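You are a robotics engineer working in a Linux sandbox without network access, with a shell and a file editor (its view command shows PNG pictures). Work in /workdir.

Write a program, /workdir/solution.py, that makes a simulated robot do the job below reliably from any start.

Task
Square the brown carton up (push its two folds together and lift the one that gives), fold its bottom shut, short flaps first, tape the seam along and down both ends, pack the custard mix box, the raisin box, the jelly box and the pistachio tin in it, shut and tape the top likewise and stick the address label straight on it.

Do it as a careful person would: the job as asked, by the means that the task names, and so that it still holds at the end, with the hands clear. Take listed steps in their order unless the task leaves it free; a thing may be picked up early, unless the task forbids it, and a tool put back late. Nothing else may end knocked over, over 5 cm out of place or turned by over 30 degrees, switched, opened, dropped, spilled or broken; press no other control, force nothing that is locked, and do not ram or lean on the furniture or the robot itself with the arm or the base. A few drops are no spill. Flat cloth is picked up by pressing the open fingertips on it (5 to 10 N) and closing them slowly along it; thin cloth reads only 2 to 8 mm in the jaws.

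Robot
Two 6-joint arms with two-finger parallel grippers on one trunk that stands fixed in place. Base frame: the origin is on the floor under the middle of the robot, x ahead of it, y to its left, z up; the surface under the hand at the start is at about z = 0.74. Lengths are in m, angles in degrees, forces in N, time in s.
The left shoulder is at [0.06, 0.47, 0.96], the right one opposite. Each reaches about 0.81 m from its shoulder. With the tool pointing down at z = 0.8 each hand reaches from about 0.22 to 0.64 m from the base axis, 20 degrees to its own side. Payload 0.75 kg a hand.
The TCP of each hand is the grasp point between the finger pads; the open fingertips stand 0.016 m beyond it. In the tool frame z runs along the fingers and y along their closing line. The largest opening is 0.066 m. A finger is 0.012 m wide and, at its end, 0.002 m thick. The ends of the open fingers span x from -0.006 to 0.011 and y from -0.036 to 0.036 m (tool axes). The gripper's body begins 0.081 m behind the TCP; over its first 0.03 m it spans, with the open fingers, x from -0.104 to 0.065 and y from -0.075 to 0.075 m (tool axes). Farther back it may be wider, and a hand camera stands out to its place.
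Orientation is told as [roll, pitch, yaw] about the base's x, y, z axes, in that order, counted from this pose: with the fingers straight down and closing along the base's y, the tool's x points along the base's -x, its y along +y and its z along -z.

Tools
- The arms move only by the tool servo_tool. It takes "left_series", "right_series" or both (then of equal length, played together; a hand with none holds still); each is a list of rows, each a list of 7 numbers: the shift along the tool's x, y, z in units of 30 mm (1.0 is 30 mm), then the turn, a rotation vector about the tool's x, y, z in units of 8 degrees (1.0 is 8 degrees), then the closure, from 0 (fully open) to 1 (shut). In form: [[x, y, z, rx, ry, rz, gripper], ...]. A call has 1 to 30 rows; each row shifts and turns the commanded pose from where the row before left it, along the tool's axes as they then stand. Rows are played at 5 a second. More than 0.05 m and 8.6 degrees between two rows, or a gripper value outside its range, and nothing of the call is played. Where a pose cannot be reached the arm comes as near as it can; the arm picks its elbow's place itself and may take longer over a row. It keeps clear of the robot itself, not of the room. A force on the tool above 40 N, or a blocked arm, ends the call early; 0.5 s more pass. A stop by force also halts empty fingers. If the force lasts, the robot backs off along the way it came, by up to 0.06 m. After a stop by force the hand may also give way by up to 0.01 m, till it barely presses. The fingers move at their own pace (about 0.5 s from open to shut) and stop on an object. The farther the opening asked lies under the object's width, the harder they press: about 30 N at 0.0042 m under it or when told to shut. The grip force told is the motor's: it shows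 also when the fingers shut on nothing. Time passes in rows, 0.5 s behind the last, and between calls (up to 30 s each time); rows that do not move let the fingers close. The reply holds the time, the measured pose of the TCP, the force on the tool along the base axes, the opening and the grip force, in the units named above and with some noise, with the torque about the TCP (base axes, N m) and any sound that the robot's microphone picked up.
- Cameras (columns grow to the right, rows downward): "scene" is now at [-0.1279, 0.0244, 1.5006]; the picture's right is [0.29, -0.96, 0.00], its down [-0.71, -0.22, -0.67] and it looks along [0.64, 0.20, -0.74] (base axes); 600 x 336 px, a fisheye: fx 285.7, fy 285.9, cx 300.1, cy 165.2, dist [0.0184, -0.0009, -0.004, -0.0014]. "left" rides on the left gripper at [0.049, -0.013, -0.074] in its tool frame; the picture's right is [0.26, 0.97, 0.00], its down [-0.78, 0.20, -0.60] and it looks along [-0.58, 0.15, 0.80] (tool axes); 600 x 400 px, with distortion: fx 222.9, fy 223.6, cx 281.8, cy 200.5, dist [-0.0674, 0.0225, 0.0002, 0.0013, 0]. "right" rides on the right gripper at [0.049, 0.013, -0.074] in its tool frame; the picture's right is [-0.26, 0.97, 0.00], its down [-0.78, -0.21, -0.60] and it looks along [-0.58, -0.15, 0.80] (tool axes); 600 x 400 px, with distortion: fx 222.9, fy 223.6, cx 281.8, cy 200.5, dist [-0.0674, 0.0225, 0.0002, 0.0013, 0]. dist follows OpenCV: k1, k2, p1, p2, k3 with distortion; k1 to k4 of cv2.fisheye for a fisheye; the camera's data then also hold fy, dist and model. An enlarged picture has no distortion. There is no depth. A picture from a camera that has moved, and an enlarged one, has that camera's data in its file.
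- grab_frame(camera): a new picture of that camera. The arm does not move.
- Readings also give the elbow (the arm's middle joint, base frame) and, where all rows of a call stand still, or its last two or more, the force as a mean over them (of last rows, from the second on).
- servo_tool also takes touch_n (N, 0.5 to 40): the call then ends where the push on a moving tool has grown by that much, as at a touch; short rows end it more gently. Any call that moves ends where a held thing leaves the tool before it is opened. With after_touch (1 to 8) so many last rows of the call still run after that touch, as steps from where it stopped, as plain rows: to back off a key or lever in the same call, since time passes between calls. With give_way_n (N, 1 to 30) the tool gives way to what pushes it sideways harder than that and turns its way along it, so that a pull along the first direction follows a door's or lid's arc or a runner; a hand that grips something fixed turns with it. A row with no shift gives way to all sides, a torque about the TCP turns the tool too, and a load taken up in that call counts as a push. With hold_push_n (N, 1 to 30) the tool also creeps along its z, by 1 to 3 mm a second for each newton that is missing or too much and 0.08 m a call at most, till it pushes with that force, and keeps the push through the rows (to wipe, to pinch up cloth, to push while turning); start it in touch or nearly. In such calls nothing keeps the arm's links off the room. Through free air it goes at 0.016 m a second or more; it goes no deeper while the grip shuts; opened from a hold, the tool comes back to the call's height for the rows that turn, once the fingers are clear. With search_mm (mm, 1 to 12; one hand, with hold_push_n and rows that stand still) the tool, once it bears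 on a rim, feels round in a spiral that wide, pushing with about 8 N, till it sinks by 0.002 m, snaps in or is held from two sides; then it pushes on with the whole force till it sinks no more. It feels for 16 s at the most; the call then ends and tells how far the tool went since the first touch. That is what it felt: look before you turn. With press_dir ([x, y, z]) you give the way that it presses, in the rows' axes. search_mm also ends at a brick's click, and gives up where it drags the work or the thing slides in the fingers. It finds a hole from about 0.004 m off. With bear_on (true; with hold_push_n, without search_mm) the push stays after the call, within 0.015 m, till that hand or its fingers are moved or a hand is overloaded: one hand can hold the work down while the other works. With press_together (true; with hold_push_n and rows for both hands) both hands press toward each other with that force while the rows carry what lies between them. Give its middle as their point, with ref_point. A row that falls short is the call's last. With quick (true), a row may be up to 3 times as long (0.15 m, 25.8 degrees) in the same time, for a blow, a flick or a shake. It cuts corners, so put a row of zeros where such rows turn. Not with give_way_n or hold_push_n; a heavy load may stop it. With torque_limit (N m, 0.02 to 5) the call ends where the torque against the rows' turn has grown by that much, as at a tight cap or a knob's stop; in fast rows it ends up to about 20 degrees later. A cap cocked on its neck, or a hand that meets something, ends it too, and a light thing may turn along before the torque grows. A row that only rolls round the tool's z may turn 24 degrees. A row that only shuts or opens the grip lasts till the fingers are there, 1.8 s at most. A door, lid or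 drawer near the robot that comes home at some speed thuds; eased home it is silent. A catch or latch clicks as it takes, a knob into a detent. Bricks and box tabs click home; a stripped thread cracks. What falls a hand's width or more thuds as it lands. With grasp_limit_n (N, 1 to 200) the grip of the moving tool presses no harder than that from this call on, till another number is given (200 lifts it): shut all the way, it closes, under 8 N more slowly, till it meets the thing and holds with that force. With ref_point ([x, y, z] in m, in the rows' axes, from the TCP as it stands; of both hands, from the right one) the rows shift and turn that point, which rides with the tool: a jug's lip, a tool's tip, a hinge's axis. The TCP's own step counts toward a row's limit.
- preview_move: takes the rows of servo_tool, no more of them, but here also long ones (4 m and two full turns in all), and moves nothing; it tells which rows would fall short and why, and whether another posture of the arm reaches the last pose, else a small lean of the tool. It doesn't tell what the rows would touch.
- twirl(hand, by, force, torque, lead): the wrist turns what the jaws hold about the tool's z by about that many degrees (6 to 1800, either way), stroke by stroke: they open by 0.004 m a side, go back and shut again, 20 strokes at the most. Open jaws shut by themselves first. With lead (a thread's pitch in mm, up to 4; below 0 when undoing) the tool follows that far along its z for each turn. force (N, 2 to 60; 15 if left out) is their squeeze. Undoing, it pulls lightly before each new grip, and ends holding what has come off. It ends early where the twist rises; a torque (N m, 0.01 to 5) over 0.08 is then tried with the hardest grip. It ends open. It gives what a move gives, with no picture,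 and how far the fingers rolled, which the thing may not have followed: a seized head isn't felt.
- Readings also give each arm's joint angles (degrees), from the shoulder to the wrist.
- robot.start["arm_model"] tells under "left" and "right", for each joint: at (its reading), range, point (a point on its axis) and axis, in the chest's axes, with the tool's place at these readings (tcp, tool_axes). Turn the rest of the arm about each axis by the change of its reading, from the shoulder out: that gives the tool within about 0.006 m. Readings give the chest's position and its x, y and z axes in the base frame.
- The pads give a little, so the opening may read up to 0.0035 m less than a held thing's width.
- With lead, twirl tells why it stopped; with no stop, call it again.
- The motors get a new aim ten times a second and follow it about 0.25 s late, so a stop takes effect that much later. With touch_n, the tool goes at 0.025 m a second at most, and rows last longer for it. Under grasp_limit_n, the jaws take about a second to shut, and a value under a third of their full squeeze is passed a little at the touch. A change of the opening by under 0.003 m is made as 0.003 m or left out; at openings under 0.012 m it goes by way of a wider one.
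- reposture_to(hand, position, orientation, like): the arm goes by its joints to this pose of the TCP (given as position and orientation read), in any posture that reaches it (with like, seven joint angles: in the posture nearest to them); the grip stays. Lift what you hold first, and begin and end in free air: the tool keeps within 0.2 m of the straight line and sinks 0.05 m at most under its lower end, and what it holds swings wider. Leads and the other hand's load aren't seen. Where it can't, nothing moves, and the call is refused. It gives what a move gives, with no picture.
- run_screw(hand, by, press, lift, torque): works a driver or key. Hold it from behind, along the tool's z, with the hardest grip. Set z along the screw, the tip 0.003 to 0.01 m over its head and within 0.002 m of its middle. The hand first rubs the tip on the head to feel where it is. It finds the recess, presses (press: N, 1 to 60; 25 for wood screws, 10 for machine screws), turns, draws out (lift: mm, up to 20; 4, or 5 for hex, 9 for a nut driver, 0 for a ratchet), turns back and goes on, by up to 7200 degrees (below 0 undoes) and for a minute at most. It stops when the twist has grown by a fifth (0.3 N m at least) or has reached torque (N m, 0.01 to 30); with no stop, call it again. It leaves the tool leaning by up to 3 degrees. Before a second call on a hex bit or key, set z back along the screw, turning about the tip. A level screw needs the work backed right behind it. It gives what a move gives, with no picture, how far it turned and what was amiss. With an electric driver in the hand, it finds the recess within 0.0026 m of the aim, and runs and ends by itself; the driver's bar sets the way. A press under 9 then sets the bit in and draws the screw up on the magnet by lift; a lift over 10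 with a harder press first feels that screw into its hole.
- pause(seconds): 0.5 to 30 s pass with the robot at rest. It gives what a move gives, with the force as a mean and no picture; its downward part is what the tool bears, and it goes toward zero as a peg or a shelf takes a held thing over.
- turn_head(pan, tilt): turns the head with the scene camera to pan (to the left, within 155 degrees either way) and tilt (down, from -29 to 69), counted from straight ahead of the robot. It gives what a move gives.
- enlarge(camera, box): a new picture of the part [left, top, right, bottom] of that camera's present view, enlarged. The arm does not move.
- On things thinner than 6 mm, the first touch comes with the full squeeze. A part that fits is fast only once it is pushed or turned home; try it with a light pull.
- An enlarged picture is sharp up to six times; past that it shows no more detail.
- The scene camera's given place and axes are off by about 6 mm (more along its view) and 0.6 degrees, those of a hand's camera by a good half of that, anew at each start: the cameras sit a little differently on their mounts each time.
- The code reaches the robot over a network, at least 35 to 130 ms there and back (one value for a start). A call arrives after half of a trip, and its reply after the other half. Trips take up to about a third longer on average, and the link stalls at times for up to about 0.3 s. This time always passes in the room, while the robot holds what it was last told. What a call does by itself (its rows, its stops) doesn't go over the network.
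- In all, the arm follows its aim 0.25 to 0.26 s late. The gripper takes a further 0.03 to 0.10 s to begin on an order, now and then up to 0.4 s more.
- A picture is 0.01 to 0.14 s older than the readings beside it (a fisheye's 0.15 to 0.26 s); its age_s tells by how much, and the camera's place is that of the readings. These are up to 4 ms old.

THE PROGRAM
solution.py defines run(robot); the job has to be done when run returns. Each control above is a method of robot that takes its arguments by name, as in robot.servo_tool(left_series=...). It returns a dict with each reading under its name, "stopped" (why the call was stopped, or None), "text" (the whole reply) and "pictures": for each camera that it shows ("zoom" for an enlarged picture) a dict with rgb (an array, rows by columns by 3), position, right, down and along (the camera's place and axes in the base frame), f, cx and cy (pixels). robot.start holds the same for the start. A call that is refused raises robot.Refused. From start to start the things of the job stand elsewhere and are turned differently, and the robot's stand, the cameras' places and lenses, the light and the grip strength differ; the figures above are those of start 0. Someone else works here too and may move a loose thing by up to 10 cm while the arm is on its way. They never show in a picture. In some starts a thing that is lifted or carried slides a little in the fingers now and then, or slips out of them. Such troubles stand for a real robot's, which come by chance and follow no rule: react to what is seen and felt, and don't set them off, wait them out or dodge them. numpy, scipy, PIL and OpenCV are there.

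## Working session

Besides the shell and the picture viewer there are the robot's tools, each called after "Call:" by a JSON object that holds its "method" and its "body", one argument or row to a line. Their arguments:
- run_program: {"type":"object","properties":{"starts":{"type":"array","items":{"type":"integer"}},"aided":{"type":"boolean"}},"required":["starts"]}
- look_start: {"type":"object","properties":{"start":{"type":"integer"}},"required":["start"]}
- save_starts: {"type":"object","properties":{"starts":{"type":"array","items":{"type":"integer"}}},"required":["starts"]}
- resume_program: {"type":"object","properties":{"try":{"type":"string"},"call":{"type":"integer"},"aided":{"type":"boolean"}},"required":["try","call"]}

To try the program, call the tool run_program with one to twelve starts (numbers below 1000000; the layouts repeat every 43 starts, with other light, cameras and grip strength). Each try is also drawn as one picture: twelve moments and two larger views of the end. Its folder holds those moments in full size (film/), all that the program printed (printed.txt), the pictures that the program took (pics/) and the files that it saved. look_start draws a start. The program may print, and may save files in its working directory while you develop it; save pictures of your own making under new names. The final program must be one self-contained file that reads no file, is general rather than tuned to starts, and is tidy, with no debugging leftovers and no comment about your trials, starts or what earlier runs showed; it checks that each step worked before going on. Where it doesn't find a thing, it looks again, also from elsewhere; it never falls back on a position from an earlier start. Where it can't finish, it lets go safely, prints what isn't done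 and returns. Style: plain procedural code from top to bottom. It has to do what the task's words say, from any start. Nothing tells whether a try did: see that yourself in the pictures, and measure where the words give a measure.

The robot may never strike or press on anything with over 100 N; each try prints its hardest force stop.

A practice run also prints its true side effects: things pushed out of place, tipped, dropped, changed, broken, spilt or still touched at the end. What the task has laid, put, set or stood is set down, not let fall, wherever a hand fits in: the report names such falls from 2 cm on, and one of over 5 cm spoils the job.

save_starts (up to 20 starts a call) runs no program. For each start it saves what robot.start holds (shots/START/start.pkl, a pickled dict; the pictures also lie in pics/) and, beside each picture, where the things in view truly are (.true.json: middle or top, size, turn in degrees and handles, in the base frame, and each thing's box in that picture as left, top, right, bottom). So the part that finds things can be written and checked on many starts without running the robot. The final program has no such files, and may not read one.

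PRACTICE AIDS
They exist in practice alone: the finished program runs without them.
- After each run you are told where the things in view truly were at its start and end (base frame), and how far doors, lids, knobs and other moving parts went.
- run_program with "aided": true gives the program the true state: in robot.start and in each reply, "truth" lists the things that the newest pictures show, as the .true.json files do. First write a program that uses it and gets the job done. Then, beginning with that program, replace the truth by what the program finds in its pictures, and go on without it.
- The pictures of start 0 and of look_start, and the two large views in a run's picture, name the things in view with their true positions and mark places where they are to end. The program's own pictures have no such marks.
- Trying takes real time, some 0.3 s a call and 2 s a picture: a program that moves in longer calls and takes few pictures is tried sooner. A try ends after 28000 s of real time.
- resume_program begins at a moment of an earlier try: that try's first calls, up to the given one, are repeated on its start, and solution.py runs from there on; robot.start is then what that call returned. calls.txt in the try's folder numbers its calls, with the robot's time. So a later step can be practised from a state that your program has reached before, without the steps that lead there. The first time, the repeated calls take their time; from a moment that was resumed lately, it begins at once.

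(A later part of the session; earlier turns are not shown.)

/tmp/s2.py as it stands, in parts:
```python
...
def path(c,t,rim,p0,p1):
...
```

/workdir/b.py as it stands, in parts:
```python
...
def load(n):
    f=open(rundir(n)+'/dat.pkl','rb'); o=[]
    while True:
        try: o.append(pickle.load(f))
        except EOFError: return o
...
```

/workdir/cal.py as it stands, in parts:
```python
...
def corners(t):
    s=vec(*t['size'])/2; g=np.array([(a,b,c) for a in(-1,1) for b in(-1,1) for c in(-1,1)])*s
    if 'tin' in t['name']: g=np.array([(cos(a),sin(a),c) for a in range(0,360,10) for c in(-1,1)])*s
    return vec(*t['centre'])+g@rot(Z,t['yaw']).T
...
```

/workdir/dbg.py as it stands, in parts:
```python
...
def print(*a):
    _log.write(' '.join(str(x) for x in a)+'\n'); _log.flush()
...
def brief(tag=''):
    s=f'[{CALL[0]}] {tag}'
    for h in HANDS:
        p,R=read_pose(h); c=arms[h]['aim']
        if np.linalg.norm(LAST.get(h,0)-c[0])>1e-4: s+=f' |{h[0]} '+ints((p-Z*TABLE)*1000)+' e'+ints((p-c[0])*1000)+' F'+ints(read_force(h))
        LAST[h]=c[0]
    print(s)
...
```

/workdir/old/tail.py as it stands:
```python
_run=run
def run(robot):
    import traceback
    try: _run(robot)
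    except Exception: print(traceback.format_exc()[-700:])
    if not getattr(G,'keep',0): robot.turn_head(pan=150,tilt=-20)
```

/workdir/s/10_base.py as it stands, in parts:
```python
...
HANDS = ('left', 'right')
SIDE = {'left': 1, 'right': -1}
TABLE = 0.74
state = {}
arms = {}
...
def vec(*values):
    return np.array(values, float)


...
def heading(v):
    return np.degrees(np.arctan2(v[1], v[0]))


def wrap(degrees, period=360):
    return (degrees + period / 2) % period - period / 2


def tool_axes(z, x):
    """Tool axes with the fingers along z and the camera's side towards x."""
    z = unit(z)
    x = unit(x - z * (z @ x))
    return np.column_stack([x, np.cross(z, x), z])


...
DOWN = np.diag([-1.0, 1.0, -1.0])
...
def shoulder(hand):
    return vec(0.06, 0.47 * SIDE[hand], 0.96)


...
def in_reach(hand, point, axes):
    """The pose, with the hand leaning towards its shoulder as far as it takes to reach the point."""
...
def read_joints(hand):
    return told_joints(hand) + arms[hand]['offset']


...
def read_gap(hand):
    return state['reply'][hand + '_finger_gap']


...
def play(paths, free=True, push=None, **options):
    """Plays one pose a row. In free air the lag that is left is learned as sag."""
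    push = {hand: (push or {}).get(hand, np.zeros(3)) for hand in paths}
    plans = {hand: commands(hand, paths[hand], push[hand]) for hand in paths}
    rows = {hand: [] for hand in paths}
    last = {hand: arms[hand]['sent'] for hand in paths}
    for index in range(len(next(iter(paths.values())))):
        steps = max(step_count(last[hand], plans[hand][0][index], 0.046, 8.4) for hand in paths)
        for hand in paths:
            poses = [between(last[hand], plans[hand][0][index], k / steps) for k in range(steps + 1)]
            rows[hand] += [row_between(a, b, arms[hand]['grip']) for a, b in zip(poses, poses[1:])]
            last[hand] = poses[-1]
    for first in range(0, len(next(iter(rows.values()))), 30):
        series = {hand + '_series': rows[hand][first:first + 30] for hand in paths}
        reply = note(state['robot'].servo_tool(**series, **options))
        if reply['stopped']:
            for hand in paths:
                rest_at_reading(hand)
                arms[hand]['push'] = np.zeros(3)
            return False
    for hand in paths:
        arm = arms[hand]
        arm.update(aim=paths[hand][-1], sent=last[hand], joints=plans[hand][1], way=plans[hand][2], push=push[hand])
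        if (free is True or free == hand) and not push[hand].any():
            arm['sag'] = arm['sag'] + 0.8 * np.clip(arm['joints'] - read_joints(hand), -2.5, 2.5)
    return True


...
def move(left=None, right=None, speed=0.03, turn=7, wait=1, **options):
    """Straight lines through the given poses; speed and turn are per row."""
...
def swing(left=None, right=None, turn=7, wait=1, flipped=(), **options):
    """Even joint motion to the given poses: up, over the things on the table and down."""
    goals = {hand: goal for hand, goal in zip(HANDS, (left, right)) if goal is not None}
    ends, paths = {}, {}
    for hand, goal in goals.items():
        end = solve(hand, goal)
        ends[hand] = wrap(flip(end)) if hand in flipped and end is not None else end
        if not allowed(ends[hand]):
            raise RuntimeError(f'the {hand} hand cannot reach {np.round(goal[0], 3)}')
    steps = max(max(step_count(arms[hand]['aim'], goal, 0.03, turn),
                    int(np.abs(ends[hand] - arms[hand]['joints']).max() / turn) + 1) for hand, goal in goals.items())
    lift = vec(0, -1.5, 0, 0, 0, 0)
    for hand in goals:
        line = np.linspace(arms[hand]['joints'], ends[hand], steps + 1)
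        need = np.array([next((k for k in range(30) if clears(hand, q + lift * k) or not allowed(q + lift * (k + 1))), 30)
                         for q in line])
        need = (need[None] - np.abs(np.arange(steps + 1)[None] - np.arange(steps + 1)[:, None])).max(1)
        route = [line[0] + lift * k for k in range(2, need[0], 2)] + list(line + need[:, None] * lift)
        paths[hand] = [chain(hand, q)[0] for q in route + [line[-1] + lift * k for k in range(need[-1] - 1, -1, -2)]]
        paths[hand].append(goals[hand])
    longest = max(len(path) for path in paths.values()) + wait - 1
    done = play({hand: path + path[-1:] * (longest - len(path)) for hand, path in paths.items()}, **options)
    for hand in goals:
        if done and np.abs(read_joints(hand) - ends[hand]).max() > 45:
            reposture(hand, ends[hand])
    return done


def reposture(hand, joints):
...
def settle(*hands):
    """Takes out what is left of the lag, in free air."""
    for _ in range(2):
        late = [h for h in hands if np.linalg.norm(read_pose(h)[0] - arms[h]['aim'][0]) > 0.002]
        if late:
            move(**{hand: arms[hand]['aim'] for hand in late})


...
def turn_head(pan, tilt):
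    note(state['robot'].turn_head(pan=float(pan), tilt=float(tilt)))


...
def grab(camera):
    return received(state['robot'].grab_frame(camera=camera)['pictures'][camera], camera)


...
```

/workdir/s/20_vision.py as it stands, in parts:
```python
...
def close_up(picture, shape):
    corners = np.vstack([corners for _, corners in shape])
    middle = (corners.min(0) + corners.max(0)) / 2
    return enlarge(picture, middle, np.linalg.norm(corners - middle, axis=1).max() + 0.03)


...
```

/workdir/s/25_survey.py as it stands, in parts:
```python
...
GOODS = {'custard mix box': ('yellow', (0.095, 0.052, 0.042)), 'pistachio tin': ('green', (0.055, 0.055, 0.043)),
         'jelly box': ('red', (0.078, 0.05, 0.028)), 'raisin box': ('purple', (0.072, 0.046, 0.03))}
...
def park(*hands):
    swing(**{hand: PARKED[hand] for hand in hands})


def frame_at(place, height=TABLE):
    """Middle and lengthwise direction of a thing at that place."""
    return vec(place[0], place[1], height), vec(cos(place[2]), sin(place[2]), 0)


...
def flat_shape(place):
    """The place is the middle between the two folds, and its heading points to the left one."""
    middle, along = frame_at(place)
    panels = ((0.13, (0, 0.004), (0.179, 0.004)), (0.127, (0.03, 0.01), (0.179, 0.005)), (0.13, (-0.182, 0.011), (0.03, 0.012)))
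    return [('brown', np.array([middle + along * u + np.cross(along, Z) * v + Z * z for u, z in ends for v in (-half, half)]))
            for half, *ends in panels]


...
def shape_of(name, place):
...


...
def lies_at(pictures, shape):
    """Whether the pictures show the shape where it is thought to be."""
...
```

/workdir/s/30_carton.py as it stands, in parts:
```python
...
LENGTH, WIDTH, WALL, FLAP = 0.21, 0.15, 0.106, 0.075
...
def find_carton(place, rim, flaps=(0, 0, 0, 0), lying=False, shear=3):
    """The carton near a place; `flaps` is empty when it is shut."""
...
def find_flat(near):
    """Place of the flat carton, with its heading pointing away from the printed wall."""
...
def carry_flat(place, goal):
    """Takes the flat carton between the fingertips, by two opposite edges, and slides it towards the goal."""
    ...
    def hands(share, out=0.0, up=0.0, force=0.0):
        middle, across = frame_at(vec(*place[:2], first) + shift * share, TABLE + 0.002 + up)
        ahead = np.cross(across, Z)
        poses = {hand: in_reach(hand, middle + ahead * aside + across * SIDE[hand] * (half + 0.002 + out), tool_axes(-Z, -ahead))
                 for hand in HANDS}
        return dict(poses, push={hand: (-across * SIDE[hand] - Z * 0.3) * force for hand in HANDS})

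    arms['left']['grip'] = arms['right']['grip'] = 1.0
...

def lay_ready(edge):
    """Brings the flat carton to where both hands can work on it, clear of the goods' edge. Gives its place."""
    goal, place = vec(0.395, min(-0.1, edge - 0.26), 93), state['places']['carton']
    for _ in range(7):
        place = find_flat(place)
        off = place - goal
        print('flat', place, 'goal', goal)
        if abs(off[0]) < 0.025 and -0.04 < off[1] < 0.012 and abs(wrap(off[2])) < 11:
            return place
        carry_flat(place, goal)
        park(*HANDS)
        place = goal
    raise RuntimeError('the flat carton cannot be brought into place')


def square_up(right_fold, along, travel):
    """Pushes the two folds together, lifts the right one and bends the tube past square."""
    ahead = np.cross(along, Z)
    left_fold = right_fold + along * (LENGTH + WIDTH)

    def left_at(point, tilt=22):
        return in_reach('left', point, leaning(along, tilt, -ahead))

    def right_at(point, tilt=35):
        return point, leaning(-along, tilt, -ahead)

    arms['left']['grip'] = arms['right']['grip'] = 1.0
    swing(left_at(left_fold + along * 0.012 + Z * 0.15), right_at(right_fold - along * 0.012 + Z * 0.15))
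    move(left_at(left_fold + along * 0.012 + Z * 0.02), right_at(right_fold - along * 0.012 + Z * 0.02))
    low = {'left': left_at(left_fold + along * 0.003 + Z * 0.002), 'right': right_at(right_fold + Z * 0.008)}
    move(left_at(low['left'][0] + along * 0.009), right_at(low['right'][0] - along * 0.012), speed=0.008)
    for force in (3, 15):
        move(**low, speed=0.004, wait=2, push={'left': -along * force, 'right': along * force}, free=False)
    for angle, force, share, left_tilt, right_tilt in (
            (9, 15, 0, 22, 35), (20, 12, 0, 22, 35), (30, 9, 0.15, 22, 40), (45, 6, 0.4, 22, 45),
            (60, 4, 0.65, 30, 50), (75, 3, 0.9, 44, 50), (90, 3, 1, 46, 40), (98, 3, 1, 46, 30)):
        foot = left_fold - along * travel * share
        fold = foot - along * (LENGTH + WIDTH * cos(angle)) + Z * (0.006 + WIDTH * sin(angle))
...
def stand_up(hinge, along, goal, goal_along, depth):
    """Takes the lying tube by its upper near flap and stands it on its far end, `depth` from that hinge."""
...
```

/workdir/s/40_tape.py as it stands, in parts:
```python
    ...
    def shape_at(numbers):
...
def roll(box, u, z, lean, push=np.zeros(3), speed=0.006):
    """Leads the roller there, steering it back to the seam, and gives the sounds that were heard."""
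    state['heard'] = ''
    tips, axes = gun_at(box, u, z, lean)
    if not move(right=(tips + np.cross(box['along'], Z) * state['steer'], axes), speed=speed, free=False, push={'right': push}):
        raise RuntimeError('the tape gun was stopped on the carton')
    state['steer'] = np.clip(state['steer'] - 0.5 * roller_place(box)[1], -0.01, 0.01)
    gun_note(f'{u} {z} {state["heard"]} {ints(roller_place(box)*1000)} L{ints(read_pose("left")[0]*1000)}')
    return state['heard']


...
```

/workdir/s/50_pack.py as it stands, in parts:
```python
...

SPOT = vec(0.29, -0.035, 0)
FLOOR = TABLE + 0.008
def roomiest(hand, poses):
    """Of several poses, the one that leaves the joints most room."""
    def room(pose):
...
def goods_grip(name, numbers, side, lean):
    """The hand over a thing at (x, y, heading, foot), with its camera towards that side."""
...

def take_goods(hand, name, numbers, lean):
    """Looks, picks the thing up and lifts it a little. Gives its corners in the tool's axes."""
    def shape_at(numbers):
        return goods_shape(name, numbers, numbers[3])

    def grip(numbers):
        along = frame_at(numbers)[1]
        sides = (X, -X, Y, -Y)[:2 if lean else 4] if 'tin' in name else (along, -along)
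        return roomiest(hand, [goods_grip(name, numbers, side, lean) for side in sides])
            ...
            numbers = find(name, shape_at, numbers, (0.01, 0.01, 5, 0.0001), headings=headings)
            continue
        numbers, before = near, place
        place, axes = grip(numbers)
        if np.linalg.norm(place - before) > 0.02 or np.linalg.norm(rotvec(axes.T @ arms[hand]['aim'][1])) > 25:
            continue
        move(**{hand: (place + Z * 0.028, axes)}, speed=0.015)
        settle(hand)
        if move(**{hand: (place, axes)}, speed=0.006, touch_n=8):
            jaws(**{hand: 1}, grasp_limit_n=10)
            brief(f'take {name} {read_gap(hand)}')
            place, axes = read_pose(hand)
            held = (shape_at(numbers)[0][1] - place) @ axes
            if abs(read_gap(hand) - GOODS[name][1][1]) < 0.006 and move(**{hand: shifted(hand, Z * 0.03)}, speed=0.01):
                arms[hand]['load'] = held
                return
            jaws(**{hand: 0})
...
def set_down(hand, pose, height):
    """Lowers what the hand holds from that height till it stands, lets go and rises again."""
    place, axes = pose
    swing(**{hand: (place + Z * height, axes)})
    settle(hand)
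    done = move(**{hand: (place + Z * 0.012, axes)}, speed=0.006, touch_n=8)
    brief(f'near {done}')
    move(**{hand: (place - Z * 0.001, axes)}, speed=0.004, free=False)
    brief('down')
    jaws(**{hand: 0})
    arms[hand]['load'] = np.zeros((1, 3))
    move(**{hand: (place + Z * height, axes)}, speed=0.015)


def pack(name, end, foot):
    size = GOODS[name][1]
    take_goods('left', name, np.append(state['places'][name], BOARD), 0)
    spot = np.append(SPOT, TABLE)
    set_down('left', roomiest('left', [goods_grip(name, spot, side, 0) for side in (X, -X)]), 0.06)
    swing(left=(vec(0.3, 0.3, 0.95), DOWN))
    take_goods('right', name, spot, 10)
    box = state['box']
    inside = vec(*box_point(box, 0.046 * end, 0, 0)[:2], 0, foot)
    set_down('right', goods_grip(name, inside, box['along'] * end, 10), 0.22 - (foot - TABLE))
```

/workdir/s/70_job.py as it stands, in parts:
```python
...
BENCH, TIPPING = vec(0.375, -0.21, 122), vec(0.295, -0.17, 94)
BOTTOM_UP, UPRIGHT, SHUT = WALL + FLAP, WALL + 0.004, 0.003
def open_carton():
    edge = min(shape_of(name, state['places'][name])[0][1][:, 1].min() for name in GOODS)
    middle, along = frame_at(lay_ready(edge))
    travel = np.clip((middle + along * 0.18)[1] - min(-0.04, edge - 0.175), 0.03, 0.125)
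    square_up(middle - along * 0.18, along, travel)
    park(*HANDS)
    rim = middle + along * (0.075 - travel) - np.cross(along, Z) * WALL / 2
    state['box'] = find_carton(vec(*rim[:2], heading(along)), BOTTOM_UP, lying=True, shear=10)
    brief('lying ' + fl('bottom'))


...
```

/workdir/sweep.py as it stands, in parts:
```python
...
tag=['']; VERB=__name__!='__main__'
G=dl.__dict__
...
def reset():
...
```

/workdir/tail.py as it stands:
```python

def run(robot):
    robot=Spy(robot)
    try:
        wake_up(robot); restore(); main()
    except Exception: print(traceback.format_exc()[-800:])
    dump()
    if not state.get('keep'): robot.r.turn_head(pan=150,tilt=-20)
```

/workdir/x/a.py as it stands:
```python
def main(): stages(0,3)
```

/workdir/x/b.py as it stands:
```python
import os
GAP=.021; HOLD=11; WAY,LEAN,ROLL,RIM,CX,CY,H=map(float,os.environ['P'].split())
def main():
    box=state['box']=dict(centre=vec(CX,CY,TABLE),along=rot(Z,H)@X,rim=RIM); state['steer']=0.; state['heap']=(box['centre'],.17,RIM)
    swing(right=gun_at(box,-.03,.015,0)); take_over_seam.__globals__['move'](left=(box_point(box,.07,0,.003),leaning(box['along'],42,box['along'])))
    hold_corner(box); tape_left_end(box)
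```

```bash
cd /workdir; python3 - <<'E'
s=open('s/10_base.py').read()
s=s.replace('''                arms[hand]['push'] = np.zeros(3)
            return False
''','''                arms[hand]['push'] = np.zeros(3)
            if 'touch_n' in options:
                return False
            raise RuntimeError(f"a move was {reply['stopped']}")
''')
s=s.replace('''    """Plays one pose a row. In free air the lag that is left is learned as sag."""''','''    """Plays one pose a row, and tells whether it got through untouched. In free air the lag is learned as sag."""''')
s=s.replace('''    done = play({hand: path + path[-1:] * (longest - len(path)) for hand, path in paths.items()}, **options)
    for hand in goals:
        if done and np.abs(read_joints(hand) - ends[hand]).max() > 45:
            reposture(hand, ends[hand])
    return done
''','''    play({hand: path + path[-1:] * (longest - len(path)) for hand, path in paths.items()}, **options)
    for hand in goals:
        if np.abs(read_joints(hand) - ends[hand]).max() > 45:
            reposture(hand, ends[hand])
''')
open('s/10_base.py','w').write(s)
s=open('s/30_carton.py').read()
s=s.replace('''        middle, across = frame_at(vec(*place[:2], first) + shift * share, TABLE + 0.002 + up)
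        ahead = np.cross(across, Z)
        poses = {hand: in_reach(hand, middle + ahead * aside + across * SIDE[hand] * (half + 0.002 + out), tool_axes(-Z, -ahead))
                 for hand in HANDS}
        return dict(poses, push={hand: (-across * SIDE[hand] - Z * 0.3) * force for hand in HANDS})
''','''        middle, across = frame_at(vec(*place[:2], first) + shift * share, TABLE + up)
        ahead = np.cross(across, Z)
        poses = {hand: in_reach(hand, middle + ahead * aside + across * SIDE[hand] * (half + 0.002 + out) + Z * height,
                                tool_axes(-Z, -ahead)) for hand, height in zip(HANDS, (0.003, 0.005))}
        return dict(poses, push={hand: -across * SIDE[hand] * force for hand in HANDS})
''')
a=s.index("def lay_ready"); b=s.index("def square_up")
s=s[:a]+'''def goods_edge():
    return min(shape_of(name, state['places'][name])[0][1][:, 1].min() for name in GOODS)


def fold_travel(place):
    """How far the left fold has to go to the right while the carton rises, to leave the left hand room."""
    middle, along = frame_at(place)
    return np.clip((middle + along * 0.18)[1] - min(-0.04, goods_edge() - 0.175), 0.03, 0.125)


def room_at(place):
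    """The least gap that the flat carton and the hands at its folds would have at that place."""
    middle, along = frame_at(place)
    solids = [corners[::len(corners) // 16 + 1] for name in (*GOODS, 'tape gun') for _, corners in shape_of(name, state['places'][name])]
    points = np.vstack([np.linspace(corners[:, None], corners[None], 5).reshape(-1, 3) for corners in solids]) - middle
    u, v = points @ along, np.abs(points @ np.cross(along, Z))
    gaps = [np.maximum(np.abs(u - centre) - length, v - width).min() for centre, length, width in ((-0.04, 0.29, 0.03), (0.01, 0.2, 0.14))]
    foot = middle + along * (0.18 - fold_travel(place))
    return min(*gaps, 0.712 - np.linalg.norm((foot - shoulder('left'))[:2]))


def lay_ready():
    """Brings the flat carton to where both hands can work on it. Gives its place."""
    goal = max((vec(x, y, angle) for x in np.arange(0.36, 0.42, 0.01) for y in np.arange(-0.26, -0.04, 0.01) for angle in range(81, 104, 4)),
               key=lambda place: min(room_at(place), 0.018) - np.abs(place - (0.395, -0.12, 93)) @ (0.03, 0.01, 0.0002))
    place = state['places']['carton']
    for _ in range(7):
        place = find_flat(place)
        print('flat', place, room_at(place), 'goal', goal, room_at(goal))
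        if (np.abs(wrap(place - goal)) < (0.025, 0.04, 11)).all() and room_at(place) > min(room_at(goal), 0.014) - 0.009:
            return place
        carry_flat(place, goal)
        park(*HANDS)
        place = goal
    raise RuntimeError('the flat carton cannot be brought into place')


'''+s[b:]
s=s.replace('''def square_up(right_fold, along, travel):
    """Pushes the two folds together, lifts the right one and bends the tube past square."""
    ahead = np.cross(along, Z)
    left_fold = right_fold + along * (LENGTH + WIDTH)
''','''def square_up(place):
    """Pushes the two folds together, lifts the right one and bends the tube past square."""
    middle, along = frame_at(place)
    ahead, travel = np.cross(along, Z), fold_travel(place)
    left_fold, right_fold = middle + along * 0.18, middle - along * 0.18
''')
s=s.replace('''    low = {'left': left_at(left_fold''','''    if not lies_at([close_up(grab('scene'), flat_shape(place))], flat_shape(place)):
        raise RuntimeError('the flat carton has moved')
    low = {'left': left_at(left_fold''')
open('s/30_carton.py','w').write(s)
s=open('s/40_tape.py').read()
s=s.replace('''    if not move(right=(tips + np.cross(box['along'], Z) * state['steer'], axes), speed=speed, free=False, push={'right': push}):
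        raise RuntimeError('the tape gun was stopped on the carton')
''','''    move(right=(tips + np.cross(box['along'], Z) * state['steer'], axes), speed=speed, free=False, push={'right': push})
''')
open('s/40_tape.py','w').write(s)
s=open('s/70_job.py').read()
a=s.index("    edge = min("); b=s.index("    state['box'] = find_carton(vec(*rim[:2], heading(along)), BOTTOM_UP")
s=s[:a]+'''    place = state['places']['carton'] = lay_ready()
    square_up(place)
    park(*HANDS)
    middle, along = frame_at(place)
    rim = middle + along * (0.075 - fold_travel(place)) - np.cross(along, Z) * WALL / 2
'''+s[b:]
open('s/70_job.py','w').write(s)
s=open('s/50_pack.py').read()
s=s.replace("        if move(**{hand: (place, axes)}, speed=0.006, touch_n=8):","        if lies_at([grab(hand)], shape_at(numbers)) and move(**{hand: (place, axes)}, speed=0.006, touch_n=8):")
s=s.replace('''    spot = np.append(SPOT, TABLE)
    set_down('left', roomiest('left', [goods_grip(name, spot, side, 0) for side in (X, -X)]), 0.06)
    swing(left=(vec(0.3, 0.3, 0.95), DOWN))
    take_goods('right', name, spot, 10)
''','''    set_down('left', roomiest('left', [goods_grip(name, HANDOVER, side, 0) for side in (X, -X)]), 0.06)
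    swing(left=(vec(0.3, 0.3, 0.95), DOWN))
    take_goods('right', name, HANDOVER, 10)
''').replace("SPOT = vec(0.29, -0.035, 0)","HANDOVER = vec(0.29, -0.035, 0, TABLE)").replace("    size = GOODS[name][1]\n    take_goods","    take_goods")
s=s.replace("    swing(**{hand: (place + Z * height, axes)})\n    settle(hand)\n","    swing(**{hand: (place + Z * height, axes)})\n    settle(hand); grab(hand); brief(f'over {read_gap(hand)}')\n")
open('s/50_pack.py','w').write(s)
E
cat > t.py <<'E'
from sweep import *
import time
state['reply']=pickle.load(open('shots/19/start.pkl','rb'))
for h in HANDS: arms[h]={'grip':0,'load':np.zeros((1,3)),'offset':np.zeros(6)}
state['heap']=(np.zeros(3),0,0)
LAY=pickle.load(open('layouts.pkl','rb')); now={}
real=carry_flat
def cf(place,goal):
    reset(); tag[0]='c'; real(place,goal); h=heading(arms['left']['aim'][0]-arms['right']['aim'][0])
    turn=wrap(goal[2]-place[2]); q=np.round((90-np.clip(turn/2,-40,40)-place[2])/90); now['p']=vec(*goal[:2],wrap(h-90*q)); now['n']+=1
G.update(lies_at=lambda *a:True,close_up=lambda *a:None,grab=lambda c:None,settle=lambda *a:None,T=lambda n:{'centre':0,'yaw':0},carry_flat=cf,find_flat=lambda p:now['p'],print=lambda *a:None)
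LAY[20]=dict(LAY[19],carton=vec(.4,-.1,270));LAY[21]=dict(LAY[19],carton=vec(.4,-.1,0))
import builtins
for k,P in LAY.items():
    state['places']=P; now.update(p=P['carton'],n=0); out=''; t=time.time()
    try:
        reset(); place=lay_ready(); out=f'{place} room {room_at(place):.3f} travel {fold_travel(place):.3f}'
        m,u=frame_at(place); reset(); tag[0]='1'; square_up(place); reset(); tag[0]='2'; stand_up(m+u*(.075-fold_travel(place))-np.cross(u,Z)*.053,u,*frame_at(BENCH),.181)
    except (Bad,RuntimeError) as e: out+=' BAD '+str(e)
    builtins.print(k,now['n'],out,f'{time.time()-t:.1f}')
E
python3 t.py
```

```text
0 1 [ 0.4  -0.21 93.  ] room 0.017 travel 0.091 4.5
1 1 [ 0.39 -0.17 93.  ] room 0.020 travel 0.088 4.1
2 0  BAD the left hand cannot reach [ 0.441 -0.2    0.863] 4.0
3 1 [ 0.38 -0.22 93.  ] room 0.019 travel 0.088 4.1
4 1 [ 0.37 -0.24 93.  ] room 0.018 travel 0.085 4.3
5 1 [ 0.39 -0.19 93.  ] room 0.018 travel 0.090 4.2
6 0 [  0.3953  -0.1186 101.    ] room 0.019 travel 0.098 4.0
7 1 [ 0.37 -0.19 93.  ] room 0.018 travel 0.115 4.3
8 1 [ 0.39 -0.12 93.  ] room 0.028 travel 0.100 4.2
9 0 [ 0.4007 -0.248  89.    ] room 0.010 travel 0.067 4.1
10 1 [ 0.36 -0.17 93.  ] room 0.018 travel 0.088 4.5
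11 1 [ 0.38 -0.22 93.  ] room 0.022 travel 0.088 4.2
12 1 [ 0.38 -0.15 93.  ] room 0.018 travel 0.081 4.7
13 1 [ 0.36 -0.13 81.  ] room 0.016 travel 0.095 4.5
14 2 [ 0.37 -0.11 85.  ] room 0.019 travel 0.109 4.0
15 1 [ 0.36 -0.24 85.  ] room 0.019 travel 0.089 4.3
16 0 [ 0.3858 -0.1278 86.    ] room 0.023 travel 0.092 3.8
17 1 [ 0.36 -0.12 81.  ] room 0.000 travel 0.103 4.0
18 1 [ 0.36 -0.12 81.  ] room 0.018 travel 0.098 4.3
19 1 [ 0.38 -0.12 81.  ] room 0.016 travel 0.098 4.1
20 0  BAD plc 4.3
21 2 [ 0.38 -0.12 81.  ] room 0.016 travel 0.098 4.8
```

```bash
cd /workdir; echo "def main(): stages()" > x/a.py; python3 - <<'E'
s=open('dbg.py').read()
s=s.replace("    if not state.get('keep'): robot.r.turn_head(pan=150,tilt=-20)\n","""    try: grab('scene')
    except Exception: pass
    if not state.get('keep'): robot.r.turn_head(pan=150,tilt=-20)
""")
open('dbg.py','w').write(s)
E
./b.py k,a
```

```text
(no output)
```

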